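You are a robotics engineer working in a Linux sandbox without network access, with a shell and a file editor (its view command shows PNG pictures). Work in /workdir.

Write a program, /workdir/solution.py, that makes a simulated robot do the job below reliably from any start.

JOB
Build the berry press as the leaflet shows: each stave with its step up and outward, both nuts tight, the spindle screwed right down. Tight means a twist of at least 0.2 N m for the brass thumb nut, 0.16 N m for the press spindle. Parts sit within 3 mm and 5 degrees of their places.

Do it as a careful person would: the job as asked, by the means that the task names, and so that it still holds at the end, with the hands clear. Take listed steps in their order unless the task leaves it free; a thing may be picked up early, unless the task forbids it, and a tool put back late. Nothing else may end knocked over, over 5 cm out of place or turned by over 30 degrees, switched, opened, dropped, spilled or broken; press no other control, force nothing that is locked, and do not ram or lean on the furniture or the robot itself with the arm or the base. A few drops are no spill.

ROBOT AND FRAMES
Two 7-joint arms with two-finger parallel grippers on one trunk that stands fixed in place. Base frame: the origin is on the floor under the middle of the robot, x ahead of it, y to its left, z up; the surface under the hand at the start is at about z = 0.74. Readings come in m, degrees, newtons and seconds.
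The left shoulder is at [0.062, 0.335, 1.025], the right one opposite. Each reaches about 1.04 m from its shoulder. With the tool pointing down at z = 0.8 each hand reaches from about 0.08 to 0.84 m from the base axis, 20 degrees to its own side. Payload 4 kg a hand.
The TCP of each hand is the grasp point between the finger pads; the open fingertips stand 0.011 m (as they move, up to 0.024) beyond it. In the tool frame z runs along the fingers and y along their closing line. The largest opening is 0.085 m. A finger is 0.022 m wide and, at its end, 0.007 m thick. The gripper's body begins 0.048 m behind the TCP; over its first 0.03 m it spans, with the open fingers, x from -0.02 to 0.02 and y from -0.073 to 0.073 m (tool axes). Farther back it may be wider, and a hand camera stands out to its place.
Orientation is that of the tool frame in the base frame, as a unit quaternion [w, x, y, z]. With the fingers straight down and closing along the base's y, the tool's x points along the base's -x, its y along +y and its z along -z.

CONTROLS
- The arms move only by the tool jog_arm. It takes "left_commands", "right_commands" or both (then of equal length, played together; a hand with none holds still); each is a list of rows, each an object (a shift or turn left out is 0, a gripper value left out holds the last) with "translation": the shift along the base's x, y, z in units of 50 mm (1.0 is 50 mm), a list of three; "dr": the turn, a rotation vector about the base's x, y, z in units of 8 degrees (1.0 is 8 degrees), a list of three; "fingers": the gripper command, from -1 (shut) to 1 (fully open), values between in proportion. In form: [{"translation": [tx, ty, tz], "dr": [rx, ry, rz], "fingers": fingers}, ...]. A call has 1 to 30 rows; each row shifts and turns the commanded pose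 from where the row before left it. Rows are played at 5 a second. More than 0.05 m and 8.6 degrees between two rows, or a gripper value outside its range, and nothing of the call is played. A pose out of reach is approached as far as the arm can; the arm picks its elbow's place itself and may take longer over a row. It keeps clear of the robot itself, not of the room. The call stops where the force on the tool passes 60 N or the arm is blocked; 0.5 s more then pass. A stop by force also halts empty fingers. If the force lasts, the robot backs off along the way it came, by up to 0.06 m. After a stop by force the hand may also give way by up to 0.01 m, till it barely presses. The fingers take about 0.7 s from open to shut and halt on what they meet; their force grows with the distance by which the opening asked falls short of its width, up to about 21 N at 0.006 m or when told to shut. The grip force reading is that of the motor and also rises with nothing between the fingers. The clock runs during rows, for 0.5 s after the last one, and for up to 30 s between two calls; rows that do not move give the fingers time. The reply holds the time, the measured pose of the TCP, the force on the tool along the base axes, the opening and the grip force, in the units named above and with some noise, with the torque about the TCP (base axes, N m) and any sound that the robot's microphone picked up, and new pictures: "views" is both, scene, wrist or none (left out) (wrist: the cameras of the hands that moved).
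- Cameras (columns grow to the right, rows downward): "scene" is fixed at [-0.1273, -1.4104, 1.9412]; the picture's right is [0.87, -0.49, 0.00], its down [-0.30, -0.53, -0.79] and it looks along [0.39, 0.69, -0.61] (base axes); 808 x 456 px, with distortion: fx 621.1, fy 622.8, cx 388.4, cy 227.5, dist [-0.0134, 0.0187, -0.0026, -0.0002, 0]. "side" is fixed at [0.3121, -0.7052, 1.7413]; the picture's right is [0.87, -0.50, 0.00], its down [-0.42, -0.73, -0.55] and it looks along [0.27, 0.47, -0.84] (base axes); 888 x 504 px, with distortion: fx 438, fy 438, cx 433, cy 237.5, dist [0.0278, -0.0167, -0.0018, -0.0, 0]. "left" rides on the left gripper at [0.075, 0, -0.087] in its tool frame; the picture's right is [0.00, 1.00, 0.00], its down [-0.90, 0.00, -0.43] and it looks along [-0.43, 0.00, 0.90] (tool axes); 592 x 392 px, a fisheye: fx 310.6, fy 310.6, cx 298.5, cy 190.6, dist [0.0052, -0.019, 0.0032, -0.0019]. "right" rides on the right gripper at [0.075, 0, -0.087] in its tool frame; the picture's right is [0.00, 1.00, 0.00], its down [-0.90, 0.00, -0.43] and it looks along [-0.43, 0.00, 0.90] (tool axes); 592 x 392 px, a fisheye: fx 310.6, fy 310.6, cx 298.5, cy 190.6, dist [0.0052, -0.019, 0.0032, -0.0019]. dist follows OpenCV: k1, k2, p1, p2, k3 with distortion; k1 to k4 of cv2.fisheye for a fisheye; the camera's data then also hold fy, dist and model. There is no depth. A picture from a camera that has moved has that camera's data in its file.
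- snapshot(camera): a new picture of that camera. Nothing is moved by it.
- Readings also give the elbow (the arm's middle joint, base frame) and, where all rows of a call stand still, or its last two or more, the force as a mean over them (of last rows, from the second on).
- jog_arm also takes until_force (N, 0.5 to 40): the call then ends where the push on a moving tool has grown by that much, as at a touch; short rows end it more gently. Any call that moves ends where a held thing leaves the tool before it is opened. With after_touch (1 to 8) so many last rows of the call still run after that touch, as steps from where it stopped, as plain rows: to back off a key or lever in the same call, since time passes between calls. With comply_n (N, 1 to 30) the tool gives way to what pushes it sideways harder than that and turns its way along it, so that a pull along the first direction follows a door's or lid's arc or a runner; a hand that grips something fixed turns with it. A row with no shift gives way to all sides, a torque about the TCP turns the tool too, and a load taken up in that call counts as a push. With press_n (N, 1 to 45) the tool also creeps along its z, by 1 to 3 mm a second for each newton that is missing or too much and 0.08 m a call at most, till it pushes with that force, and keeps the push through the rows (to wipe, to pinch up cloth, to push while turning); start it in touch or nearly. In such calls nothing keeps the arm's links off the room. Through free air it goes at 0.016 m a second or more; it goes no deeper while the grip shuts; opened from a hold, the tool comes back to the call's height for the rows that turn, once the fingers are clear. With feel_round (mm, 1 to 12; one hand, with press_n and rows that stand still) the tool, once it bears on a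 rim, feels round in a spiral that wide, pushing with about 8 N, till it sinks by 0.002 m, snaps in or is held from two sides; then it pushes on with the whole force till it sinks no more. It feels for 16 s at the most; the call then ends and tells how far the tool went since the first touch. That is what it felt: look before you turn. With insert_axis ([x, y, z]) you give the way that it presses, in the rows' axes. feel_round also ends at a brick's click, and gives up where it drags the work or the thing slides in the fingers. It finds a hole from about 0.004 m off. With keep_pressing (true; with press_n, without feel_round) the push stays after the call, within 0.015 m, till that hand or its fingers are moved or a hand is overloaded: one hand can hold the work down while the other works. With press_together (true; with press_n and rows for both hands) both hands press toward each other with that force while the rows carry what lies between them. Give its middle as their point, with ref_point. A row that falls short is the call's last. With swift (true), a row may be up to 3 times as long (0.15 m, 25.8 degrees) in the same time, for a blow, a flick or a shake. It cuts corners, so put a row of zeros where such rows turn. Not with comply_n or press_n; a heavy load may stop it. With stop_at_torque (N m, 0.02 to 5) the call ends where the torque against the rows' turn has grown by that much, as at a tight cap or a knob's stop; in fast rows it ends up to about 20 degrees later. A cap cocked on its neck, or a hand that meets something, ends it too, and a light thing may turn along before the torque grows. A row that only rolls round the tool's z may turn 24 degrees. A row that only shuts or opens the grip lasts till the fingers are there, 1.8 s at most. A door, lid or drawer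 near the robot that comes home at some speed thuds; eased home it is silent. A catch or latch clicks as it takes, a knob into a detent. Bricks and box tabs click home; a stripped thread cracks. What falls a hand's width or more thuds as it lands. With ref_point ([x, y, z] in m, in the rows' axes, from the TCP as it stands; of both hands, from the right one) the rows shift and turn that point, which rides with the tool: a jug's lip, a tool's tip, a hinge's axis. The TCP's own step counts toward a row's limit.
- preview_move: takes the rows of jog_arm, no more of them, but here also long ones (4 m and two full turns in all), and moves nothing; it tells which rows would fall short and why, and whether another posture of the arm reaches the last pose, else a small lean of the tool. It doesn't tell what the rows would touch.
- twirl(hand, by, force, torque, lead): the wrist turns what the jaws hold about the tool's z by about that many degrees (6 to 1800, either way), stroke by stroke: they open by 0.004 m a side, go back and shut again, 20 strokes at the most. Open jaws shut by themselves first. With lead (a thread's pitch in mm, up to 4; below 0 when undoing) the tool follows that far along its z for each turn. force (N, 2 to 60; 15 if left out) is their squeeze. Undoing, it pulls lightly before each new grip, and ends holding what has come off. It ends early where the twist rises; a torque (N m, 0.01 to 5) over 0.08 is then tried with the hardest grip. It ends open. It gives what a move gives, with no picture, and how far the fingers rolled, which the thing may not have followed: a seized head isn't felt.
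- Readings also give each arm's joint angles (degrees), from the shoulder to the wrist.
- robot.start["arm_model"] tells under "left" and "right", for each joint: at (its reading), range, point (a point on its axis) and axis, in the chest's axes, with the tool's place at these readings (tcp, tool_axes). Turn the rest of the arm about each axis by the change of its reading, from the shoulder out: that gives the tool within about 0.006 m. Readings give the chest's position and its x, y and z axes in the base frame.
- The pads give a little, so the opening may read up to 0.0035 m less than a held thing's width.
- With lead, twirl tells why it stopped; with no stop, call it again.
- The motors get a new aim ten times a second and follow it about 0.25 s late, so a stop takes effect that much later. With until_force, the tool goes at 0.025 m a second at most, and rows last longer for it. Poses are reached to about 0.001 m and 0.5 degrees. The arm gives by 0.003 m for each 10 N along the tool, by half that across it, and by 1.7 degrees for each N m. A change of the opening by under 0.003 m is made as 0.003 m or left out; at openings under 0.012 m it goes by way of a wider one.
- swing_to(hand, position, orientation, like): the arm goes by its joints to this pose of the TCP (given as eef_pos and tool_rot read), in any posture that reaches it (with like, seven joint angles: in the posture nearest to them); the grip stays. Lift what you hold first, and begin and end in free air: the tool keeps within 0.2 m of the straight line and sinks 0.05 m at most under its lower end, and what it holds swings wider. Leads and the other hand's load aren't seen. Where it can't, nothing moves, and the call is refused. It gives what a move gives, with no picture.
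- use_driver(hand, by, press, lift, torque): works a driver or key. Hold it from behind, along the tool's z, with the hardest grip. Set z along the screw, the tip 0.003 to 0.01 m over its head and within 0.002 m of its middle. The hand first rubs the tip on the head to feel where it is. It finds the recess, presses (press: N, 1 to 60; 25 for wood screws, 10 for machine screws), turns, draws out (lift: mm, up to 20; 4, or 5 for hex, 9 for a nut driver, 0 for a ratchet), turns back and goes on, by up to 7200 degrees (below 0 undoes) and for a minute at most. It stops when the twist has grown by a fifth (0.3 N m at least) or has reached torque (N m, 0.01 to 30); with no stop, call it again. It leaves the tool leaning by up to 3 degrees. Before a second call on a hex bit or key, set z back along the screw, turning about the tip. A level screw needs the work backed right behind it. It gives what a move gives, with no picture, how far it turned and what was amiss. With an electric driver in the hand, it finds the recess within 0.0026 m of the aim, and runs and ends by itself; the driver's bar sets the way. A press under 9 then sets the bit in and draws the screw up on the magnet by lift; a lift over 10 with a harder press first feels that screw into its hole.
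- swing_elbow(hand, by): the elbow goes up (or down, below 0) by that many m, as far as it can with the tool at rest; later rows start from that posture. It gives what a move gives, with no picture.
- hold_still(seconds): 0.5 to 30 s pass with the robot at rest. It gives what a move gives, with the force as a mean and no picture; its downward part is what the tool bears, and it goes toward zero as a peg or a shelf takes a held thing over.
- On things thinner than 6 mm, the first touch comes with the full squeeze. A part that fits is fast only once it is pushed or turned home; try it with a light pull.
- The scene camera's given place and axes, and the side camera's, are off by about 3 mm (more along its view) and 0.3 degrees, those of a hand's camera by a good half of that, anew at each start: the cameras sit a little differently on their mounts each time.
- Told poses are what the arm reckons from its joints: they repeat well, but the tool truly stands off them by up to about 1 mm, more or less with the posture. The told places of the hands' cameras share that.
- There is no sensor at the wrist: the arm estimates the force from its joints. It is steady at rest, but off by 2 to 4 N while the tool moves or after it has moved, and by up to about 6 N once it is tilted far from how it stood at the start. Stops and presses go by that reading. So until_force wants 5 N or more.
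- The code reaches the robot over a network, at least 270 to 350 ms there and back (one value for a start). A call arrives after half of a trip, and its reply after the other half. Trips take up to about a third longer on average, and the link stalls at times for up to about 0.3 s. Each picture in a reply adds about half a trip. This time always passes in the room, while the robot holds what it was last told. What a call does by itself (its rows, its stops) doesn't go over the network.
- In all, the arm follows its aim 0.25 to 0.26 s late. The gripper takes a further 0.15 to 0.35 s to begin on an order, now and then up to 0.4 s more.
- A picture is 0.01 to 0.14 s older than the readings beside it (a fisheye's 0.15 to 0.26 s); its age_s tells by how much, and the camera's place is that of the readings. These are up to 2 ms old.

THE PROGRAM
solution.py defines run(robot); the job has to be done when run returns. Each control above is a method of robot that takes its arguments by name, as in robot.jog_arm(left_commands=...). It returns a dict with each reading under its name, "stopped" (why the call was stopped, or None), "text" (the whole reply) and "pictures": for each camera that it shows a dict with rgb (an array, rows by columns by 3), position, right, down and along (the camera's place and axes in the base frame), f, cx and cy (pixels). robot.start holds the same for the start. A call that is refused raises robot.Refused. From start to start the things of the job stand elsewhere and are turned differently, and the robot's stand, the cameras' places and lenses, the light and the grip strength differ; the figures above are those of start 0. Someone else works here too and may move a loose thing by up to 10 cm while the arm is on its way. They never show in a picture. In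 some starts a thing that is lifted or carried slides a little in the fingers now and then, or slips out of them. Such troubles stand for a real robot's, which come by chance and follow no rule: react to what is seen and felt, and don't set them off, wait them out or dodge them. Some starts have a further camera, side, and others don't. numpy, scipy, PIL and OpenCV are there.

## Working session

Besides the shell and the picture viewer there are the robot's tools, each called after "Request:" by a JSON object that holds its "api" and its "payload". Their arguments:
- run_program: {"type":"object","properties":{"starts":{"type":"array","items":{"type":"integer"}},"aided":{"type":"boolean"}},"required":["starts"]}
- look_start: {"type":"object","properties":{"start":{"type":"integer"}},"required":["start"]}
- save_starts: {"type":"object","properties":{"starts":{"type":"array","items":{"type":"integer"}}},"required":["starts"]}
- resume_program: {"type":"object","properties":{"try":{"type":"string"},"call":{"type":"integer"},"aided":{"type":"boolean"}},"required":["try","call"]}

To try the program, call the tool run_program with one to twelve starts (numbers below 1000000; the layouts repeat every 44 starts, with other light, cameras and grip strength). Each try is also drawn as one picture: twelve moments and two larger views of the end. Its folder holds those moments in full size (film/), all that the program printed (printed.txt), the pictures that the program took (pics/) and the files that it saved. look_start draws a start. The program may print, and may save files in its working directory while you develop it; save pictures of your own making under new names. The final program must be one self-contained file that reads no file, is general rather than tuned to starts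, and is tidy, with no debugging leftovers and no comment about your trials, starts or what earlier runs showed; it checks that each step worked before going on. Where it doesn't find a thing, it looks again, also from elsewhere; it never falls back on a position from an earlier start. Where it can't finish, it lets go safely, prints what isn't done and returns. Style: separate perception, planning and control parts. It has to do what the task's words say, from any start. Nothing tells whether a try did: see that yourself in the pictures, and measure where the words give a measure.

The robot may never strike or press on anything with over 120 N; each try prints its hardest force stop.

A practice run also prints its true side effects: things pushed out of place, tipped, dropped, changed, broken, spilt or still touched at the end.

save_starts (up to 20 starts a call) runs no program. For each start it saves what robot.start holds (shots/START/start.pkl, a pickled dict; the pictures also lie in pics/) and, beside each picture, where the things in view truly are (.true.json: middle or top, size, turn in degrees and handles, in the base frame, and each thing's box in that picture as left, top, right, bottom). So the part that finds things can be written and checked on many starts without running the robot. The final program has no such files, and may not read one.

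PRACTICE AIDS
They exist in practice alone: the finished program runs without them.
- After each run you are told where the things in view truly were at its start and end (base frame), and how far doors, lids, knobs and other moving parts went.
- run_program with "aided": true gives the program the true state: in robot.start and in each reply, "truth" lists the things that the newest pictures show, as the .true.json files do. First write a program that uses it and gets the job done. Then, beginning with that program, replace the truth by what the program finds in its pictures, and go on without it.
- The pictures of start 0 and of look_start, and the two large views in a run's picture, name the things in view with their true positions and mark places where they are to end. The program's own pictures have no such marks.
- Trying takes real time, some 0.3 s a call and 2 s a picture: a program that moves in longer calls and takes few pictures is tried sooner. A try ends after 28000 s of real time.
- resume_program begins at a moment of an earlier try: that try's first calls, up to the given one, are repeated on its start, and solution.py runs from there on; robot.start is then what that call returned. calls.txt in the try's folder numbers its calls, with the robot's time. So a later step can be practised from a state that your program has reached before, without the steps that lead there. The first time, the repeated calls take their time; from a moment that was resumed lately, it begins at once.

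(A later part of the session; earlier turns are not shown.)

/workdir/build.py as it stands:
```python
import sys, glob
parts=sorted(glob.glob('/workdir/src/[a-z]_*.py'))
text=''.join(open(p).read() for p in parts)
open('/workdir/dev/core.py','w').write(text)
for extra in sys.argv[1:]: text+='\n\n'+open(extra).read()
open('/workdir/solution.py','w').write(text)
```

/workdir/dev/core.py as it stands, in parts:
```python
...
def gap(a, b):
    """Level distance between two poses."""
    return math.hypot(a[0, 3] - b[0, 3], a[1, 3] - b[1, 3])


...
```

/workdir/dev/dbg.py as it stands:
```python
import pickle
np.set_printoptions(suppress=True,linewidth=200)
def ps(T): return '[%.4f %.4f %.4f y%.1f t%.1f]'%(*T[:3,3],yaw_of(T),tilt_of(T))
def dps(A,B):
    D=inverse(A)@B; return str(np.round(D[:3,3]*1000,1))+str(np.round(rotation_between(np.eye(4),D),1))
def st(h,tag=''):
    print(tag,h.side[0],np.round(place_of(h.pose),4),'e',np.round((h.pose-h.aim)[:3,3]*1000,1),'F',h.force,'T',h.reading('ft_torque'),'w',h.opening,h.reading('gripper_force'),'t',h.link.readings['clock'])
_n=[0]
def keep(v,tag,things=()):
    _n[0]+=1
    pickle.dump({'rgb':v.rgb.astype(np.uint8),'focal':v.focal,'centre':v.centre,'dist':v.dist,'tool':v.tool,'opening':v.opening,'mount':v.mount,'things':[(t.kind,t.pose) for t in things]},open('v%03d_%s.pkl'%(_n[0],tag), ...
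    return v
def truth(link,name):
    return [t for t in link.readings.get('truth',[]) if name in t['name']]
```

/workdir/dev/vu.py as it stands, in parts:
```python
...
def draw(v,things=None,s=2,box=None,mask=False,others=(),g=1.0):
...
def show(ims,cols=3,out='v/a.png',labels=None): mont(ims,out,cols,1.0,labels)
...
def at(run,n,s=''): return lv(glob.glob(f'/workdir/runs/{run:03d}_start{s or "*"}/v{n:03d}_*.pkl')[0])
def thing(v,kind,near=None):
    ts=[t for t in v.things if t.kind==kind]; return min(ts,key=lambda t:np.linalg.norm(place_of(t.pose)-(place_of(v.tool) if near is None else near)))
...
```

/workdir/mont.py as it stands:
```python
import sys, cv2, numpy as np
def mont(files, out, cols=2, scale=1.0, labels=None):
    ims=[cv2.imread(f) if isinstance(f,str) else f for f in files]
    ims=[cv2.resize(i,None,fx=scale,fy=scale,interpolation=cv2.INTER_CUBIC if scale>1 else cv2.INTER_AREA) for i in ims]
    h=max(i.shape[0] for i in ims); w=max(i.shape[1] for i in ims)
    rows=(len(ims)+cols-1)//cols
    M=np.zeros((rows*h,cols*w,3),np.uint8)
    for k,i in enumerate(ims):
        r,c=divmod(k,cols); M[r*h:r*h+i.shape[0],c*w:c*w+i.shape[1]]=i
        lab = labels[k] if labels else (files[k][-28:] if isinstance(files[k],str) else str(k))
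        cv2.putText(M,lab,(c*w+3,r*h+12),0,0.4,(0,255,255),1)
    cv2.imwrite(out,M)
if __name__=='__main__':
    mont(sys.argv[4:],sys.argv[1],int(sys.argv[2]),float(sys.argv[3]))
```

```bash
cd /workdir; python3 dev/errs.py 076; grep -v TRUTH runs/076_start152/log.txt | grep -n -i -B7 -A1 "falls short" | cut -c1-190 | head -70
```

```text
start151 28 pan(1.0 -0.3|0.0) hoop(1.0 -0.0|0) stamp(0.0 0.0|0) staves(0.7 -0.0|1.2)
start152 28 pan(0.0 -0.7|0.0) hoop(0.0 0.0|0) stamp(0.0 0.0|0) staves(-0.2 -1.0|1.5)
start153 28 pan(-0.0 0.6|0.0) hoop(1.0 0.0|0) stamp(1.0 -1.0|0) staves(-0.0 0.7|1.7)
start154 28 pan(0.1 -0.5|1.0) hoop(0.1 1.0|0) stamp(0.0 0.0|0) staves(0.4 -0.2|2.0)
start155 28 pan(-1.0 0.5|-1.0) hoop(0.0 0.0|0) stamp(0.0 0.0|0) staves(-0.9 0.5|2.3)
start156 28 pan(-0.2 0.1|1.0) hoop(0.2 1.4|0) stamp(0.8 0.6|0) staves(-0.2 0.4|1.3)
start157 28 pan(0.1 0.0|1.0) hoop(-0.1 -1.0|0) stamp(-0.1 -1.0|0) staves(-0.3 -0.4|1.6)
start158 28 pan(-1.0 -0.3|0.0) hoop(-1.0 0.1|0) stamp(-1.1 -0.9|0) staves(-1.0 -0.2|1.5)
start159 28 pan(-1.0 0.5|-1.0) hoop(0.1 1.0|0) stamp(-1.0 0.1|0) staves(-1.1 0.4|1.9)
start160 28 pan(0.1 -1.1|0.0) hoop(0.0 0.0|0) stamp(0.0 0.0|0) staves(-0.3 -0.5|1.4)
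start161 28 pan(0.6 0.4|-1.0) hoop(-0.5 0.8|0) stamp(0.0 0.0|0) staves(0.4 0.1|1.1)
start162 28 pan(0.3 0.5|0.0) hoop(-1.0 0.2|0) stamp(-1.0 0.2|0) staves(-0.4 0.5|1.4)
391-[843] settle 3 [-0.1 -0.6  0. ] [-0.1 -0.2 -0.1] [-0.1  0.6 -0.3]
392-[844] STOP twirl the twist at the wrist rose to the torque asked for
393-[845] twirl 60 True {'stopped': None, 'clock': 2020.7}
394-[847] saved 26 clock 2022.1 real 1364
395-[847] == step 27 starting the spindle
396-[847] plan_move spindle [0.4519 -0.4522 0.7460 y70.6 t86.7] -> ('right', '[0.5496 -0.5650 0.7460 y-150.0 t86.7]')
397-[850] locate spindle 1 [ 0.1 -2.6  0.9][-3.1  0.   0.2] 0.85 145 <measure
398:[852] TROUBLE the right hand falls short of its aim < obtain set_aside take reach_for move
399-[852] SHORT [0.4577 -0.4457 0.7933 y-106.2 t176.7] want [0.4567 -0.4450 0.7896 y-106.3 t176.7] [-43.6, 41.9, -36.8, 111.2, 34.6, 37.9, -120.1] [-19.  35.   0. 112.  -6.  32. -82.] 'clock
--
403-[868] TWISTED False left False [0.3603 0.0800 1.0697 y-28.0 t149.9] [0.2419 0.4996 1.0802 y45.0 t179.6] [67.0, -45.1, 50.4, 109.2, 34.2, 101.1, -64.1]
404-[868] swing left True [67.0, -45.1, 50.4, 109.2, 34.2, 101.1, -64.1]
405-[880] survey  MISSING []
406-[881] saved r3 clock 2103.5 real 1401
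407-[881] == step 27 starting the spindle
408-[881] plan_move spindle [0.4546 -0.4522 0.7460 y73.7 t86.7] -> ('right', '[0.5496 -0.5650 0.7460 y-150.0 t86.7]')
409-[884] locate spindle 1 [0.1 0.2 1.1][ 1.   0.  -0.1] 0.85 151 <measure
410:[886] TROUBLE the right hand falls short of its aim < obtain set_aside take reach_for move
411-[886] SHORT [0.4614 -0.4321 0.7933 y-107.2 t176.6] want [0.4606 -0.4324 0.7896 y-107.3 t176.7] [-5.4, 36.0, 16.5, 112.6, -23.4, 34.7, -68.9] [-17.  35.   0. 112.  -6.  32. -85.] 'clock: 
--
415-[913] survey  MISSING ['spindle']
416-[913] hunt spindle 10 [0.4473 -0.4493 0.7460 y68.2 t86.7] mid [ 0.462 -0.413  0.748] 6s
417-[922] hunt spindle 13 [0.4547 -0.4526 0.7460 y72.5 t86.7] mid [ 0.467 -0.415  0.748] 5s
418-[923] saved r4 clock 2200.8 real 1459
419-[923] == step 27 starting the spindle
420-[923] plan_move spindle [0.4547 -0.4526 0.7460 y72.5 t86.7] -> ('right', '[0.5150 -0.5450 0.7460 y-90.0 t86.7]')
421-[926] locate spindle 1 [-0.   0.7 -0.5][ 2.   0.  -0.1] 0.83 251 <measure
422:[928] TROUBLE the right hand falls short of its aim < obtain set_aside take reach_for move
423-[928] SHORT [0.4568 -0.4460 0.7931 y70.4 t176.9] want [0.4564 -0.4458 0.7896 y70.5 t176.7] [-15.2, 35.2, 5.1, 112.8, -11.5, 32.1, 99.6] [-19.  35.   0. 113.  -6.  31.  94.] 'clock: 2219.
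--
426-[954] survey  MISSING ['spindle']
427-[954] hunt spindle 10 [0.4469 -0.4497 0.7460 y70.1 t86.7] mid [ 0.46  -0.413  0.748] 4s
428-[963] hunt spindle 13 [0.4550 -0.4530 0.7460 y73.5 t86.7] mid [ 0.466 -0.415  0.748] 5s
429-[964] saved r5 clock 2291.3 real 1508
430-[964] == step 27 starting the spindle
431-[964] plan_move spindle [0.4550 -0.4530 0.7460 y73.5 t86.7] -> ('right', '[0.5150 -0.5450 0.7460 y-90.0 t86.7]')
432-[967] locate spindle 1 [ 0.1 -0.2  1. ][-0.7  0.   0. ] 0.62 254 <measure
433:[969] TROUBLE the right hand falls short of its aim < obtain set_aside take reach_for move
434-[969] SHORT [0.4620 -0.4336 0.7942 y74.2 t168.2] want [0.4606 -0.4338 0.7903 y74.1 t168.3] [-1.7, 36.7, 6.2, 110.9, 13.9, 35.1, 69.3] [ -6.  37.   0. 111.  20.  36.  63.] 'clock: 2309.3\
```

```bash
cd /workdir; cat src/f_control.py; sed -n 1,165p src/e_planning.py
```

```text
# =====================================================================================
# Control
# =====================================================================================

ROW_SHIFT, ROW_TURN, MAX_ROWS = 0.05, 8.0, 30
BRISK, STEADY, SLOW, CREEP = 0.04, 0.02, 0.006, 0.002


def quaternion(pose):
    x, y, z, w = Rotation.from_matrix(pose[:3, :3]).as_quat()
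    return [float(w), float(x), float(y), float(z)]


def rows_along(start, poses):
    """Rows through the poses and the pose where they end. The robot reads three decimals,
    so each row makes up for the rounding of the one before."""
    rows, now = [], start
    for pose in poses:
        shift = np.round((pose[:3, 3] - now[:3, 3]) / ROW_SHIFT, 3)
        turn = np.round(rotation_between(now, pose) / ROW_TURN, 3)
        rows.append({"translation": shift.tolist(), "dr": turn.tolist()})
        now = frame(now[:3, 3] + shift * ROW_SHIFT) @ turned(turn * ROW_TURN) @ frame(-now[:3, 3]) @ now
    return rows, now


def finger_row(opening):
    return {"fingers": float(np.clip(2 * opening / MAX_OPENING - 1, -1, 1))}


class Link:
    """The robot and its latest readings."""

    def __init__(self, robot):
        self.robot, self.readings = robot, robot.start

    def call(self, control, **arguments):
        try:
            reply = getattr(self.robot, control)(**arguments)
        except self.robot.Refused as refusal:
            raise Trouble(f"{control} was refused: {refusal}") from None
        if "left_eef_pos" in reply:
            self.readings = reply
        return reply


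class Hand:
    """One arm with its gripper and camera.

    `aim` is the pose that it was last told; `load` is the thing that it holds, in the tool frame.
    """

    def __init__(self, link, side):
        self.link, self.side = link, side
        self.aim = self.pose
        self.mount = np.eye(4)
        self.load, self.load_name, self.grip = None, None, None

    def reading(self, name):
        return self.link.readings[f"{self.side}_{name}"]

    @property
    def pose(self):
        w, x, y, z = self.reading("tool_rot")
        pose = frame(self.reading("eef_pos"))
        pose[:3, :3] = Rotation.from_quat([x, y, z, w]).as_matrix()
        return pose

    @property
    def opening(self):
        return self.reading("grip_width")

    @property
    def body(self):
        """The gripper with its load, in the tool frame."""
        return joined(gripper(np.eye(4), self.opening), *([self.load] if self.load else []))

    @property
    def carried(self):
        """The load where it is in the room."""
        return self.load.at(self.pose @ self.load.pose)

    def pose_for(self, goal):
        """The tool's pose that brings the load to this goal."""
        return goal @ inverse(self.load.pose)

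    def spans(self, width):
        """Whether the shut fingers have something of this width between them."""
        return max(0.0012, width - 0.004) < self.opening < width + 0.003

    @property
    def empty(self):
        """Whether the shut fingers have met each other."""
        return self.opening < 0.0012

    @property
    def twisted(self):
        """Whether the shoulder has flipped over, as it can when the upper arm passes through the vertical."""
        return self.reading("joint angles")[1] < min(0.0, easy_joints(self.side, self.pose)[1]) - 20

    def play(self, rows, **options):
        return self.link.call("jog_arm", **{f"{self.side}_commands": rows}, **options)

    def follow(self, poses, **options):
        """Goes through the poses, one row each. Gives the reason if the arm stopped early."""
        for first in range(0, len(poses), MAX_ROWS):
            rows, end = rows_along(self.aim, poses[first:first + MAX_ROWS])
            reply = self.play(rows, **options)
            self.aim = self.pose if reply["stopped"] or "press_n" in options else end
            if reply["stopped"]:
                return reply["stopped"]
        return None

    def go(self, *targets, pace=BRISK, **options):
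        """Moves in straight lines from target to target."""
        poses, start = [], self.aim
        for target in targets:
            poses += line_between(self.side, start, target, pace)
            start = target
        return self.follow(poses, **options)

    def move(self, *targets, pace=BRISK):
        """Moves through free air, and makes sure that the hand arrives."""
        for _ in range(2):
            start = self.aim
            stopped = self.go(*targets, pace=pace)
            if stopped:
                raise Trouble(f"the {self.side} hand {stopped}")
            miss = place_of(self.pose) - place_of(self.aim)
            if np.linalg.norm(miss) < 0.0035 and np.linalg.norm(rotation_between(self.pose, self.aim)) < 2:
                self.aim = shifted(self.aim, miss * 0.5 * (gap(start, self.aim) > 0.1))
                return
            self.aim, targets = self.pose, targets[-1:]
        raise Trouble(f"the {self.side} hand falls short of its aim")

    def settle(self, target, point=(0, 0, 0), tolerance=0.0004, span=0.0):
        """Trims the aim till a point in the tool frame, and all within a level `span` of it,
        is at the place that it has at `target`."""
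        for _ in range(4):
            here = apply(self.pose, point)
            miss, turn = here - apply(target, point), rotation_between(target, self.pose)[2] * (span > 0)
            if np.linalg.norm(miss * (1, 1, 0.4)) + span * abs(math.radians(turn)) < tolerance:
                return
            self.go(frame(here - miss * (0.9, 0.9, 0.6), -0.9 * turn) @ frame(-here) @ self.aim)

    def touch(self, way, force=6.0, pace=CREEP):
        """Shifts the hand by `way` or till it meets something. True if it did.
        The felt force can jump as the arm sets off, so a stop right there is tried once more."""
        start, origin, along = self.aim, self.pose, unit(np.asarray(way, float))
        for _ in range(2):
            stopped = self.go(shifted(start, way), pace=pace, until_force=force)
            if stopped and "row's line" in stopped:
                self.aim = shifted(start, along * (along @ (place_of(self.pose) - place_of(start))))
            if not stopped or gap(origin, self.pose) > 0.001:
                break
        return bool(stopped)

    def swing(self, target):
        """Takes the arm to the target in a posture with the elbow up and the wrist unwound."""
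        self.link.call("swing_to", hand=self.side, position=place_of(target).tolist(),
                       orientation=quaternion(target), like=easy_joints(self.side, target))
        self.aim = target

    def roll(self, by, pace, pitch=0.0, **options):
        """Rolls the tool clockwise, following a thread of this pitch. Gives the reason if it stopped early."""
        angles = np.linspace(0, by, math.ceil(abs(by) / pace) + 1)[1:]
        return self.follow([self.aim @ frame((0, 0, pitch * angle / 360), angle) for angle in angles], **options)

    def twirl(self, by, pitch, torque):
        """Screws a nut on, stroke by stroke, and unwinds the open hand. True if the twist has risen to the torque."""
        reply = self.link.call("twirl", hand=self.side, by=float(by), lead=1000 * pitch, torque=torque)
        self.aim = self.pose
        self.roll(self.reading("joint angles")[6] * (-1 if self.side == "left" else 1), 20)
        return "torque" in (reply["stopped"] or "")

    def twist(self):
        """The torque about the vertical that the tool feels at rest."""
        return self.rest(4)[f"{self.side}_ft_torque"][2]

    def rest(self, rows=2, **options):
        return self.play([{}] * rows, **options)

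    def set_opening(self, opening):
        self.play([finger_row(opening)])

    def look(self):
        reply = self.rest(views="wrist")
        return View(reply["pictures"][self.side], place_of(self.pose), self.opening, self.mount)


# =====================================================================================
# Planning
# =====================================================================================

SHOULDER = {"left": np.array([0.06, 0.33, 1.025]), "right": np.array([0.06, -0.33, 1.025])}
UPPER_ARM, FOREARM, WRIST_TO_TCP = 0.4208, 0.3143, 0.3095
POINTING_DOWN = np.diag([1.0, -1.0, -1.0, 1.0])


def tool_pose(position, yaw, lean=(0, 0, 0)):
    """The tool pointing down with its camera toward `yaw`, then leant by a level rotation vector."""
    return frame(position) @ turned(lean) @ frame(yaw=yaw) @ POINTING_DOWN


def leaning(toward, angle):
    """The lean that makes the fingers point toward this bearing."""
    return angle * heading(toward - 90)


def lean_and_yaw(pose):
    axis = np.cross(-UP, pose[:3, 2])
    lean = unit(axis) * math.degrees(math.atan2(np.linalg.norm(axis), -pose[2, 2]))
    return lean, yaw_of(turned(-lean) @ pose)


def wrist_of(pose):
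    return pose[:3, 3] - WRIST_TO_TCP * pose[:3, 2]


def azimuth(side, position):
    return bearing(position - SHOULDER[side])


def unwound_yaw(side, pose):
    """The tool's yaw, counted so that turning between two such values never meets the wrist's end."""
    middle = azimuth(side, wrist_of(pose))
    return middle + wrap(lean_and_yaw(pose)[1] - middle)


def line_between(side, start, end, pace):
    """Poses along a straight move, each within one row's limits of the one before."""
    lean_a, lean_b = lean_and_yaw(start)[0], lean_and_yaw(end)[0]
    yaw_a, yaw_b = unwound_yaw(side, start), unwound_yaw(side, end)
    if abs(wrap(yaw_b - yaw_a)) < 15:
        yaw_b = yaw_a + wrap(yaw_b - yaw_a)
    turn = abs(yaw_b - yaw_a) + np.linalg.norm(lean_b - lean_a)
    way = end[:3, 3] - start[:3, 3]
    count = max(1, math.ceil(np.linalg.norm(way) / pace - 1e-6), math.ceil(turn / 8.0))
    return [tool_pose(start[:3, 3] + t * way, yaw_a + t * (yaw_b - yaw_a), lean_a + t * (lean_b - lean_a))
            for t in np.arange(1, count + 1) / count]


def easy_joints(side, pose):
    """Joint angles for this pose with the elbow straight up, near enough to choose a posture by."""
    span = wrist_of(pose) - SHOULDER[side]
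    length = min(np.linalg.norm(span), UPPER_ARM + FOREARM - 1e-6)
    rise = math.degrees(math.atan2(span[2], math.hypot(span[0], span[1])))
    at_shoulder = math.acos(np.clip((UPPER_ARM ** 2 + length ** 2 - FOREARM ** 2) / (2 * UPPER_ARM * length), -1, 1))
    at_elbow = math.acos(np.clip((UPPER_ARM ** 2 + FOREARM ** 2 - length ** 2) / (2 * UPPER_ARM * FOREARM), -1, 1))
    shoulder, elbow = 90 - rise - math.degrees(at_shoulder), 180 - math.degrees(at_elbow)
    rest = inverse(frame(yaw=bearing(span)) @ turned((0, shoulder + elbow, 0))) @ pose @ frame(yaw=180)
    bend = math.degrees(math.acos(np.clip(rest[2, 2], -1, 1)))
    roll = bearing(rest[:3, 2])
    if abs(roll) > 110:
        roll, bend = wrap(roll + 180), -bend
    twist = yaw_of(inverse(frame(yaw=roll) @ turned((0, bend, 0))) @ rest)
    sign = 1 if side == "left" else -1
    return [-sign * bearing(span), shoulder, 0.0, elbow, sign * roll, bend, sign * twist]


def strain(side, pose):
    """0 for an easy pose, growing toward the arm's limits; 1 or more where it is out of reach."""
    joints = easy_joints(side, pose)
    length = np.linalg.norm(wrist_of(pose) - SHOULDER[side])
    return max(0.0, (length - 0.66) / 0.062, (joints[3] - 130) / 14, (abs(joints[5]) - 98) / 15,
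               (20 - joints[5]) / 15, (abs(joints[6]) - 120) / 45, (joints[0] - 48) / 18, (-joints[0] - 70) / 50)


def effort(side, pose):
    """How little the arm likes this pose; infinite out of reach or with the tool nearly level."""
    load = strain(side, pose) if pose[2, 2] < -0.3 else 1
    if load >= 1:
        return math.inf
    turn = wrap(lean_and_yaw(pose)[1] - azimuth(side, wrist_of(pose)))
    return load ** 2 + 0.3 * (turn / 180) ** 2 + 0.3 * ((180 - tilt_of(pose)) / 45) ** 2


def clearance(body, pose, points):
    """The least distance of a body, given in the frame of the tool at `pose`, from the points and the table."""
    local = apply(inverse(pose), points)
    local = local[(np.abs(local[:, :2]).max(axis=1) < 0.16) & (local[:, 2] < 0.16)]
    room = body.at(pose @ body.pose).surface(0.03)[:, 2].min() - TABLE_Z
    return min(room, body.distance(local).min()) if len(local) else room


def within_reach(side, pose):
    inward = -0.01 * heading(azimuth(side, wrist_of(pose)))
    for _ in range(30):
        if np.linalg.norm(wrist_of(pose) - SHOULDER[side]) < 0.718:
            break
        pose = shifted(pose, inward)
    return pose


def eased(side, pose):
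    """A pose at this height that the arm reaches; if need be, the fingers swing outward for it."""
    lean, yaw = lean_and_yaw(pose)
    outward = leaning(azimuth(side, place_of(pose)), 15)
    poses = [within_reach(side, tool_pose(place_of(pose), yaw, lean + share * (outward - lean)))
             for share in (0, 0.3, 0.6, 1)]
    return next((pose for pose in poses if strain(side, pose) < 1), poses[0])


CRUISE, SKIM = POST_HEIGHT + 0.015, 0.055


def at_height(body, pose, height):
    """The pose, raised or lowered till the body's lowest point is this high over the table."""
    return raised(pose, TABLE_Z + height - body.at(pose @ body.pose).surface(0.03)[:, 2].min())


def route(side, start, end, body, points, cruise=CRUISE, margin=0.02):
    """Corners of a way from start to end that keeps the body off the points: up, across and down.
    A long way passes over all loose things, since they may have been moved."""
    def passable(a, b, room):
        return all(strain(side, pose) < 1.1 and clearance(body, pose, points) >= room
                   for pose in line_between(side, a, b, 0.015))

    def corner(pose, height):
        return eased(side, raised(pose, max(0.0, height - pose[2, 3])))

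    lowest = min(start[2, 3], end[2, 3])
    cruising = max(lowest, *(at_height(body, pose, cruise)[2, 3] * (gap(start, end) > 0.15) for pose in (start, end)))
    if cruising == lowest and clearance(body, start, points) >= margin and passable(start, end, margin):
        return [end]
    near_start, near_end = (min(0.004, clearance(body, pose, points) - 0.001) for pose in (start, end))
    for room, first in ((margin, cruising), (0.4 * margin, lowest)):
        for height in np.arange(first, 1.16, 0.02):
            a, b = corner(start, height), corner(end, height)
            if (clearance(body, a, points) >= room and clearance(body, b, points) >= room and passable(a, b, room)
                    and passable(start, a, near_start) and passable(b, end, near_end)):
                return [a, b, end]
    raise NoWay("there is no free way for the hand")


def low_route(side, stops, body, points):
    """A way along these stops that keeps low wherever the table is bare."""
    stations = [at_height(body, pose, SKIM)
                for a, b in zip(stops, stops[1:]) for pose in (a, *line_between(side, a, b, 0.02))]
    corners = [stops[0]]
    runs = itertools.groupby(stations, lambda pose: strain(side, pose) < 1 and clearance(body, pose, points) > 0.03)
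    for free, run in runs:
        run = list(run)
        if free and gap(run[0], run[-1]) > 0.07:
            corners += route(side, corners[-1], run[0], body, points, 0) + run[2:-1:2] + run[-1:]
    return corners[1:] + route(side, corners[-1], stops[-1], body, points, 0)


def load_route(side, start, end, body, points):
    """A way for a load. It keeps low, so that a fall does little harm, and goes round what would take it far up."""
    detours = sorted((shifted(end, offset) for offset in ring(0.18, 0, 12)), key=lambda pose: gap(start, pose))
    ways = []
    for stops in ([start, end], *([start, detour, end] for detour in detours)):
```

```bash
cd /workdir; grep "SHORT" runs/076_start152/log.txt | cut -c1-900 | sed -n '1p;3p'; grep -v TRUTH runs/076_start152/log.txt | sed -n '435,460p' | cut -c1-200; python3 build.py; cat > /tmp/e1.py <<'E'
from vu import *
ims=[]
for n in (850,926):
    v=at(76,n,152)
    t=thing(v,'spindle')
    ims.append(draw(v,[o for o in v.things if gap(o.pose,t.pose)<0.2],1.3,others=()))
    print([(o.kind,ps(o.pose)) for o in v.things if gap(o.pose,t.pose)<0.25])
show(ims,2)
E
cd dev; PYTHONPATH=$PYTHONPATH:. python3 /tmp/e1.py
```

```text
[852] SHORT [0.4577 -0.4457 0.7933 y-106.2 t176.7] want [0.4567 -0.4450 0.7896 y-106.3 t176.7] [-43.6, 41.9, -36.8, 111.2, 34.6, 37.9, -120.1] [-19.  35.   0. 112.  -6.  32. -82.] 'clock: 2036.1\nleft_eef_pos: [0.2396, 0.4993, 1.0801]\nleft_tool_rot: [-0.002, 0.922, 0.387, -0.002]\nleft_wrist_force: [-0.2, 1.3, -0.9]\nleft_ft_torque: [-0.29, 0.1, 0.01]\nleft_grip_width: 0.0852\nleft_gripper_force: 0.2\nleft_joint angles: [1.4, -12.2, 35.3, 108.8, 7.4, 81.4, -13.5]\nleft_elbow: [-0.025'
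[928] SHORT [0.4568 -0.4460 0.7931 y70.4 t176.9] want [0.4564 -0.4458 0.7896 y70.5 t176.7] [-15.2, 35.2, 5.1, 112.8, -11.5, 32.1, 99.6] [-19.  35.   0. 113.  -6.  31.  94.] 'clock: 2219.1\nleft_eef_pos: [0.2395, 0.5, 1.0796]\nleft_tool_rot: [0.001, 0.924, 0.382, 0.0]\nleft_wrist_force: [-0.4, 2.1, -0.8]\nleft_ft_torque: [-0.42, 0.01, 0.11]\nleft_grip_width: 0.0852\nleft_gripper_force: 0.0\nleft_joint angles: [-39.6, -8.6, 3.5, 108.0, 0.4, 80.7, -1.9]\nleft_elbow: [0.008, 0.294,'
[970] touch [0. 0. 0.] False went 0.0 [0.2397 0.5004 1.0798 y45.0 t179.7] [-0.3  0.3  0.1]
[971] touch [ 0.  0. 40.] False went 32.8 [0.4600 -0.4332 0.8269 y74.4 t168.4] [-2.2  0.5 -0.9]
[984] TWISTED False left False [0.3598 0.0806 1.0697 y-28.0 t150.2] [0.2397 0.5011 1.0802 y45.0 t179.8] [70.0, -47.8, 49.2, 109.0, 35.2, 104.0, -67.5]
[984] swing left True [70.0, -47.8, 49.2, 109.0, 35.2, 104.0, -67.5]
[996] survey  MISSING ['spindle']
[996] hunt spindle 10 [0.4460 -0.4486 0.7460 y67.1 t86.7] mid [ 0.461 -0.412  0.748] 5s
[1005] hunt spindle 13 [0.4557 -0.4466 0.7460 y71.0 t86.7] mid [ 0.469 -0.409  0.748] 7s
[1006] saved r6 clock 2396.8 real 1566
[1006] == step 27 starting the spindle
[1006] plan_move spindle [0.4557 -0.4466 0.7460 y71.0 t86.7] -> ('right', '[0.5150 -0.5450 0.7460 y-90.0 t86.7]')
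[1009] locate spindle 1 [-0.1  0.  -1.2][-1.1  0.   0.1] 0.63 202 <measure
[1010] settle 0 [0.3 0.2 0.5] [0.3 0.2 0.5] [0. 0. 0.]
[1011] touch [ -1.4  -4.2 -21.5] False went -22.5 [0.4780 -0.3788 0.7641 y72.0 t168.2] [-1.9  0.9  1.6]
[1011] grip spindle right miss [ 0.4  0.1 -0.4] [0.4776 -0.3789 0.7646 y72.1 t168.3] lean12
[1012] opening 0.0569
[1014] locate_held spindle 1 [-0.1  0.3 -2.4][0.1 0.  0. ] 0.60 208 <measure_load
[1016] locate_held spindle 1 [ 0.   0.1 -0.6][ 0. -0. -0.] 0.61 206 <measure_load
[1019] touch [ -0.  -0. -25.] True went -15.5 [0.5162 -0.5459 0.7454 y-89.3 t86.7] [-2.   1.4  1.6]
[1026] locate beam 2 [0.7 0.2 0. ][ 0.   0.  -0.2] 0.86 570 <measure
[1030] locate spindle 1 [-0.2  3.2 -2.7][ 1.8  0.  -0.1] 0.54 189 <measure
[1035] settle 4 [ 0.4  0.5 -0. ] [-0.  -0.4  0.3] [-0.2 -0.2  0.6]
[1036] touch [  0.5  14.6 -16.4] False went -16.8 [0.5170 -0.5957 0.7680 y-91.7 t138.2] [-0.6  1.   1.9]
[1036] grip spindle right miss [ 0.4  0.4 -0.1] [0.5163 -0.5963 0.7687 y-91.8 t138.3] lean42
[1037] opening 0.0115
[1039] locate_held spindle 1 [ 0.1 -0.2  0.6][ 0.1 -0.  -0. ] 0.52 199 <measure_load
[1042] locate_held spindle 1 [ 0.  -0.1  0.2][ 0. -0. -0.] 0.49 199 <measure_load
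[('block', '[0.5131 -0.4402 0.7400 y76.2 t0.0]'), ('spindle', '[0.4519 -0.4522 0.7460 y70.6 t86.7]')]
[('block', '[0.5131 -0.4402 0.7400 y76.2 t0.0]'), ('spindle', '[0.4547 -0.4526 0.7460 y72.5 t86.7]')]
```

View /workdir/v/a.png

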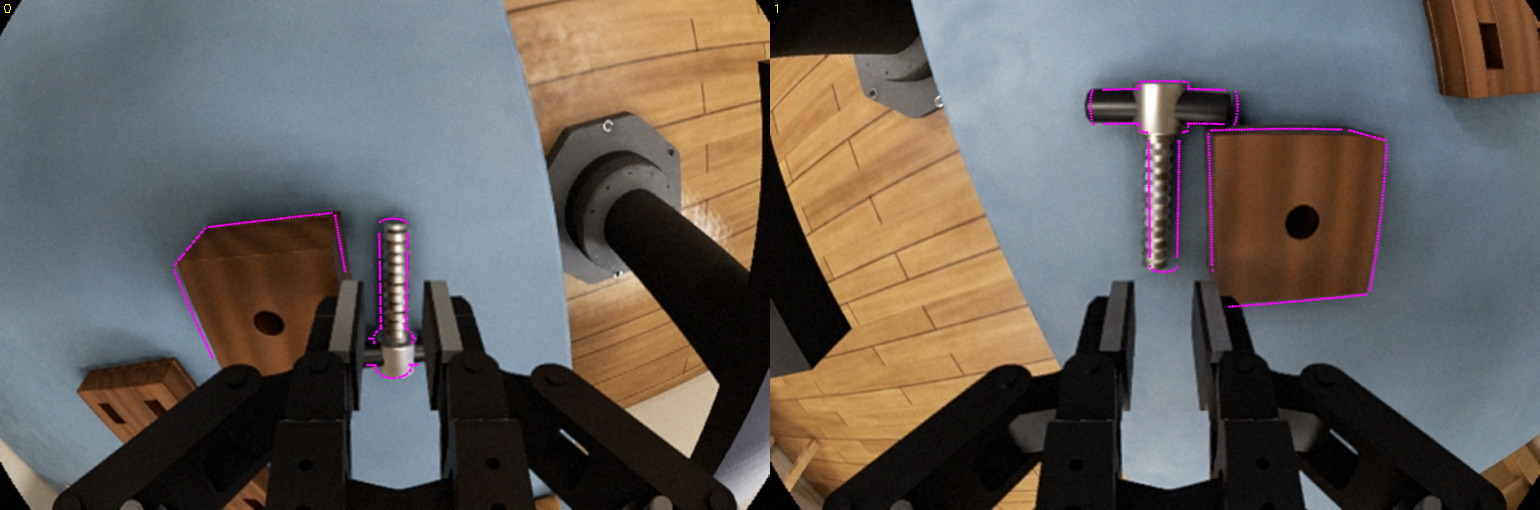

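```bash
cd /workdir; sed -n 165,470p src/e_planning.py
```

```text
    for stops in ([start, end], *([start, detour, end] for detour in detours)):
        with contextlib.suppress(NoWay):
            way = low_route(side, stops, body, points)
            ways.append((max(pose[2, 3] for pose in way) + 0.002 * len(ways), way))
            if ways[-1][0] < max(start[2, 3], end[2, 3]) + 0.11:
                break
    if not ways:
        raise NoWay("there is no free way for the load")
    return min(ways, key=lambda pair: pair[0])[1]


LOOKOUTS = ((0.36, 0.5, 30), (0.68, 0.44, 25), (0.68, 0.12, 25), (0.52, 0.28, 25), (0.36, 0.15, 30))


def lookouts(side, attempt):
    """Poses from which a hand sees its half of the table; they differ from attempt to attempt."""
    sign = 1 if side == "left" else -1
    back, aside, yaw = ((0, 0, 0), (0.04, 0.08, 25), (0.02, -0.07, -25))[attempt % 3]
    return [tool_pose((x - back * (x > 0.4), sign * (y + aside), 1.07), sign * yaw, leaning(0, lean))
            for x, y, lean in LOOKOUTS]


def viewpoint(point, yaw, lean, distance):
    """The tool pose whose camera has the point in sight at this distance, clear of the fingers."""
    return tool_pose(point, yaw, lean) @ frame((0.225 * distance - 0.075, 0, 0.087 - 0.974 * distance))


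def choose_viewpoint(side, point, turn, distance, body, points):
    """A viewpoint with the camera turned by `turn` from the far side of the point."""
    toward = azimuth(side, point)
    poses = [(viewpoint(point, toward + turn, leaning(toward, lean), distance + more), more)
             for lean in (0, 12, 24, 36) for more in (0, 0.03, 0.06, 0.1)]
    for cost, pose in sorted(((effort(side, pose) + 4 * more, pose) for pose, more in poses), key=lambda pair: pair[0]):
        if math.isfinite(cost) and clearance(body, pose, points) > 0.021:
            return pose
    raise NoWay(f"the {side} hand has no room to look")


def choose_side_view(side, point, across, body, points, things):
    """A viewpoint with a low, free sight of the point, as square as may be to the bearing `across`; or None."""
    options = []
    choices = itertools.product(range(-75, 76, 25), (35, 45, 55), (0, -60, 60, -90, 90), (0.2, 0.25))
    for aside, lean, turn, distance in choices:
        toward = azimuth(side, point) + aside
        pose = viewpoint(point, toward + turn, leaning(toward, lean), distance)
        sight = unit(point - place_of(pose @ CAMERA))
        options.append((effort(side, pose) + 2 * sight[2] ** 2 + (sight @ heading(across)) ** 2 + 2 * distance, pose))
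    for cost, pose in sorted(options, key=lambda option: option[0]):
        eye = place_of(pose @ CAMERA)
        if (math.isfinite(cost) and clearance(body, pose, points) > 0.04
                and all(thing.entries(eye, (point - eye)[None]).min() > 0.97 for thing in things)):
            return pose
    return None


class Grip:
    """A tool pose in a part's frame. The tool's axis runs through `centre`, leant about the closing
    line, and the fingertips end `beyond` it, or up to `give` less where something is in their way.
    The fingers come `play` wider than the part is there."""

    def __init__(self, centre, beyond, yaw, lean, width, play, give=0.001):
        self.pose = backed(tool_pose(centre, yaw, leaning(yaw, lean)), fingertip(width) - beyond)
        self.width, self.opening, self.loose, self.give = width, width + play, width + min(play, 0.009), give

    def purchase(self, surface):
        """How far the fingertips reach past the first of these points of the part that both pads bear on."""
        x, y, z = apply(inverse(self.pose), surface).T
        pads = [(np.abs(x) < 0.0105) & (np.abs(y - side * self.width / 2) < 0.0005) for side in (-1, 1)]
        return min((fingertip(self.width) - z[on_pad]).max(initial=0) for on_pad in pads)

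    def drawn_back(self, by):
        grip = copy.copy(self)
        grip.pose, grip.give = backed(self.pose, by), self.give - by
        return grip

    def off_table(self, pose):
        """This grip of a part at `pose`, drawn back till the fingertips clear the table."""
        tool, side = pose @ self.pose, self.opening / 2 + 0.0075
        tips = apply(tool, [(x, y, fingertip(self.width)) for x in (-0.011, 0.011) for y in (-side, side)])
        return self.drawn_back(max(0.0, TABLE_Z + TIP_HEIGHT - tips[:, 2].min()) / max(-tool[2, 2], 0.01))


TIP_HEIGHT = 0.0025
ALL_ROUND = range(0, 360, 30)
LEANS = range(-180, 180, 15)
HOOP_MIDDLE = HOOP_RADIUS - HOOP_WALL / 2


def pan_grips():
    """Grips across the pan's plate. A finger is wider than a slot, so it leans and only its corner dips in."""
    depth, grips = 0.0075, []
    for yaw, lean in itertools.product(range(18, 360, 36), (30, -30, 40, -40)):
        angle = math.radians(lean)
        ahead = math.copysign(0.011, lean) * math.cos(angle) - depth / math.tan(2 * angle)
        tips = ahead * heading(yaw) + (PAN_PLATE - depth + 0.011 * abs(math.sin(angle))) * UP
        grips.append(Grip(tips, 0, yaw, lean, 0.075, 0.006))
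    return grips


def sliding_grips(kind):
    """Grips with which the pan, the hoop or the stamp can be slid about in its place.
    The hoop is taken together with the top of a stave."""
    if kind == "hoop":
        return [Grip(0.0445 * heading(a) + 0.008 * UP, 0, a + turn, 0, 0.012, 0.012)
                for a in range(0, 360, 36) for turn in (-90, 90)]
    if kind == "pan":
        return [Grip((0.09, 0, 0.012), 0.007, yaw, lean, 0.011, 0.014) for yaw in (0, 180) for lean in (0, 15, -15)]
    return fitting_grips(kind)


def fitting_grips(kind):
    """Grips with which a part can be put into its place."""
    if kind == "pan":
        return pan_grips()
    if kind == "stave":
        return [Grip((TAB_MIDDLE, 0, STAVE_STEP + 0.003), 0, yaw, 0, 0.007, 0.012) for yaw in (-90, 90)]
    if kind == "hoop":
        return [Grip(HOOP_MIDDLE * heading(a) + 0.009 * UP, 0, a + turn, 0, HOOP_WALL, 0.012)
                for a in ALL_ROUND for turn in (-90, 90)]
    if kind == "stamp":
        return [Grip((0, 0, STAMP_HEIGHT - 0.008), 0.01, yaw, 0, 0.028, 0.014) for yaw in ALL_ROUND]
    if kind == "post":
        return [Grip((0, 0, POST_HEIGHT - 0.025), 0.01, yaw, lean, 0.03, 0.016)
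                for yaw in ALL_ROUND for lean in (0, 20)]
    if kind == "beam":
        return [Grip(TIP_HEIGHT * UP, 0, yaw, 0, 0.034, 0.016, 0.004) for yaw in (0, 180)]
    if kind == "nut":
        return [Grip(TIP_HEIGHT * UP, 0, yaw, 0, 0.026, 0.014, 0.002) for yaw in ALL_ROUND]
    return [Grip((0, 0, 0.036), 0.006, yaw, sign * lean, 0.012, 0.012, 0.0125)
            for yaw, sign in ((0, 1), (180, -1)) for lean in (45, 52, 60, 70)]


def holds(kind):
    """Where the fingers can hold a part: each a frame with y along their closing line,
    how far they reach beyond its origin, and the width."""
    if kind == "stave":
        return [(frame(z * UP, yaw), 0.006, width) for z in (0.065, 0.045, 0.02)
                for yaw, width in ((0, 0.02), (180, 0.02), (90, 0.012), (-90, 0.012))]
    if kind == "hoop":
        return [(frame(HOOP_MIDDLE * heading(a) + 0.011 * UP, a + turn), 0.0085, HOOP_WALL)
                for a in ALL_ROUND for turn in (-90, 90)]
    if kind == "stamp":
        return [(frame(z * UP, yaw), 0.01, 0.028) for z in (0.065, 0.04) for yaw in ALL_ROUND]
    if kind == "post":
        return [(frame(z * UP, yaw), 0.01, 0.03) for z in (0.09, 0.062, 0.03) for yaw in ALL_ROUND]
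    if kind == "beam":
        return [(frame((x, 0, BEAM_HEIGHT / 2), yaw) @ turned((roll, 0, 0)), 0.0085, width)
                for x in (0, -0.025, 0.025) for yaw in (0, 180) for roll, width in ((0, 0.034), (90, BEAM_HEIGHT))]
    if kind == "nut":
        return [(frame(0.01 * UP, yaw), 0.0075, 0.026) for yaw in ALL_ROUND]
    return [(frame(z * UP, yaw), 0.006, width) for yaw in (0, 180)
            for z, width in ((0.046, 0.012), (0.035, 0.012), (0.022, 0.012), (0.01, 0.012), (BAR_Z, BAR_LENGTH))]


@functools.lru_cache(maxsize=None)
def moving_grips(kind):
    """Grips with which a part can be set down elsewhere. Leaning ones reach farther, and they can turn it over."""
    if kind == "pan":
        return pan_grips()
    part, grips = Thing(kind, np.eye(4)), []
    coarse, fine = part.surface(0.005), part.surface(0.0015)
    asides = (0, -0.005, 0.005, -0.009, 0.009) if kind == "nut" else (0,)
    for (hold, beyond, width), lean, aside, play in itertools.product(holds(kind), LEANS, asides, (0.014, 0.007)):
        grip = Grip((0, 0, 0), beyond, 0, lean, width, play)
        grip.pose = hold @ grip.pose @ frame((aside, 0, 0))
        grip.give = min(0.0125, grip.purchase(fine) - 0.004)
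        if grip.give >= 0 and gripper(grip.pose, grip.opening).distance(coarse).min() > 0.002:
            grips.append(grip)
    return grips


def has_room(pose, opening, points, room=0.003):
    """Whether the hand can stand at this pose and come to it along its axis."""
    hand = gripper(np.eye(4), opening)
    return all(clearance(hand, backed(pose, by), points) >= (room if by else 0.5 * room) for by in (0, 0.02, 0.05))


def choose_goal(side, grip, goals, rise, points, extras=0.0, turn=0.0):
    """The index of the easiest goal for a part in this grip, and its cost. The part comes down
    by `rise` and is then turned by `turn` about its axis."""
    costs = np.array([max(effort(side, pose @ grip.pose) for pose in (raised(goal, rise), goal, goal @ frame(yaw=turn)))
                      for goal in goals])
    costs += extras
    for index in np.argsort(costs):
        pose = goals[index] @ grip.pose
        way_down = (raised(pose, by) for by in (0, 0.04, 0.09))
        if math.isfinite(costs[index]) and all(has_room(station, grip.loose, points) for station in way_down):
            return index, costs[index]
    return None, math.inf


def choose_grip(thing, grips, points, follow_up, tried):
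    """The hand and grip that take the thing most easily. `follow_up(side, grip)` is the cost of what comes after.
    A grip costs more for each like one that has been `tried`, given as a side and a tool pose."""
    options = []
    for side, full in itertools.product(SHOULDER, grips):
        grip = full.off_table(thing.pose)
        if grip.give >= 0:
            pose = thing.pose @ grip.pose
            like = sum(hand == side and gap(pose, other) < 0.012 and np.linalg.norm(rotation_between(pose, other)) < 12
                       for hand, other in tried)
            options.append((max(effort(side, pose), effort(side, raised(pose, 0.03))) + 20 * (full.give - grip.give)
                            + 20 * max(0.0, 0.012 - grip.opening + grip.width) + 0.5 * like
                            + 0.7 * (strain(side, within_reach(side, raised(pose, 0.2))) > 1.05), side, grip))
    best, weighed = (math.inf, None, None), 0
    for cost, side, deepest in sorted(options, key=lambda option: option[0]):
        if cost >= best[0] or weighed >= 24:
            break
        for back in np.arange(0, deepest.give + 1e-6, 0.003):
            grip = deepest.drawn_back(back)
            pose = thing.pose @ grip.pose
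            if has_room(pose, grip.opening, points):
                cramped = max(0.0, 0.012 - gripper(pose, grip.opening).distance(points).min()) / 0.03
                total = cost + 20 * back + cramped + follow_up(side, grip)
                weighed += math.isfinite(total)
                if total < best[0]:
                    best = (total, side, grip)
                break
    return best[1:]


def handy_rests(kind):
    """How a part is best set down: the usual way, else halfway there, else upside down. Each as a list of poses."""
    return [REST_POSES[kind][:1], *(turns_of(rest, kind) for rest in REST_POSES[kind][1:] if tilt_of(rest) > 60)]


def free_spots(side, thing, rests, points, table, count=4):
    """Handy poses on the bare table for a thing in one of these rests, and what each costs.
    A part on its side lies across the arm's way, so that the hand can lean toward either end of it."""
    places = CELLS[::7, ::7].reshape(-1, 2)
    reach = np.linalg.norm(places - SHOULDER[side][:2], axis=1)
    places, reach = (values[(reach > 0.3) & (reach < 0.62)] for values in (places, reach))
    tree, yaws, costs = cKDTree(points[:, :2]), np.array(ALL_ROUND), []
    roomy = 0.07 if rests[0] is REST_POSES[thing.kind][0] else 0.15
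    for yaw in yaws:
        shadow = thing.at(frame(yaw=yaw) @ rests[0]).surface(0.02)[:, :2]
        footprint = places[:, None] + np.unique(shadow.round(3), axis=0)
        room = tree.query(footprint, distance_upper_bound=roomy)[0].min(axis=1)
        edge = inset(table, footprint).min(axis=1)
        cost = (10 * np.maximum(0, roomy - room) + 3 * np.maximum(0, reach - 0.52) + 4 * np.maximum(0, 0.09 - edge)
                + 0.7 * np.linalg.norm(places - thing.pose[:2, 3], axis=1))
        away = np.degrees(np.arctan2(*(places - SHOULDER[side][:2]).T[::-1]))
        askew = np.abs(np.abs(wrap(yaw - away)) - 90) * (45 < tilt_of(rests[0]) < 135)
        costs.append(np.where((room > 0.02) & (edge > 0.025) & (askew < 35), cost, np.inf))
    costs, spots, extras = np.array(costs), [], []
    for _ in range(count):
        index = costs.min(axis=0).argmin()
        for (yaw, cost), rest in itertools.product(zip(yaws, costs[:, index]), rests):
            if math.isfinite(cost):
                spots.append(frame((*places[index], TABLE_Z), yaw) @ rest)
                extras.append(cost)
        costs[:, np.linalg.norm(places - places[index], axis=1) < 0.07] = np.inf
    return spots, np.array(extras)


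def plan_move(thing, points, kept_clear, table, tried):
    """Hand, grip and goal for setting a part down in a handier place, upright if that can be done; or None."""
    for rests in handy_rests(thing.kind):
        spots = {side: free_spots(side, thing, rests, np.vstack([points, kept_clear]), table) for side in SHOULDER}

        def placing(side, grip):
            return choose_goal(side, grip, spots[side][0], 0.04, points, spots[side][1])

        grips = [max((grip.off_table(raised(rest, TABLE_Z)) for rest in rests), key=lambda grip: grip.give)
                 for grip in moving_grips(thing.kind)]
        side, grip = choose_grip(thing, grips, points, lambda s, g: placing(s, g)[1], tried)
        if side is not None:
            return side, grip, spots[side][0][placing(side, grip)[0]]
    return None


def plan_drag(thing, points, table):
    """A hand, a pose with its shut fingers on top of a part, and a shift that gives the part more room
    and brings it within easy reach."""
    surface, tree = thing.surface(0.005), cKDTree(points)
    over = surface[:, 2] - 0.2 * np.linalg.norm((surface - middle_of(thing))[:, :2], axis=1)
    tops = []
    for point in surface[np.argsort(-over)]:
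        if len(tops) < 5 and all(np.linalg.norm((point - top)[:2]) > 0.015 for top in tops):
            tops.append(point)
    options = []
    for shift in np.vstack([ring(length, 0, 12) for length in (0.035, 0.07, 0.11)]):
        start, *way, end = (tree.query(surface + share * shift)[0].min() for share in np.linspace(0, 1, 10))
        if inset(table, surface + shift).min() > 0.04:
            reach = min(np.linalg.norm((middle_of(thing) + shift - shoulder)[:2]) for shoulder in SHOULDER.values())
            worth = (30 * min(end, 0.04) - 200 * max(0.0, min(start, 0.02) - min(way)) - 20 * max(0.0, reach - 0.68)
                     - 2 * np.linalg.norm(shift))
            options += [(0.1 * rank - worth, top, shift) for rank, top in enumerate(tops)]
    for _, top, shift in sorted(options, key=lambda option: option[0]):
        hands = [(side, backed(tool_pose(top, yaw, leaning(azimuth(side, top), lean)), fingertip(0) + 0.003))
                 for side, yaw, lean in itertools.product(SHOULDER, ALL_ROUND, (0, 20, 35))]
        for side, pose in sorted(hands, key=lambda hand: effort(*hand)):
            if (math.isfinite(effort(side, pose) + effort(side, shifted(pose, shift)))
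                    and all(has_room(shifted(pose, share * shift), 0, points) for share in (0, 0.5, 1))):
                return side, pose, shift
    raise Trouble(f"no hand can get at the {thing.kind}")


def plan_put_away(side, load, grip, points, table):
    """A goal on the table for a part that is in the hand."""
    thing = load.at(frame(SHOULDER[side] + (0.42, 0, 0)))
    for rests in handy_rests(load.kind):
        spots, costs = free_spots(side, thing, rests, points, table)
        index = choose_goal(side, grip, spots, 0.04, points, costs)[0]
        if index is not None:
            return spots[index]
```

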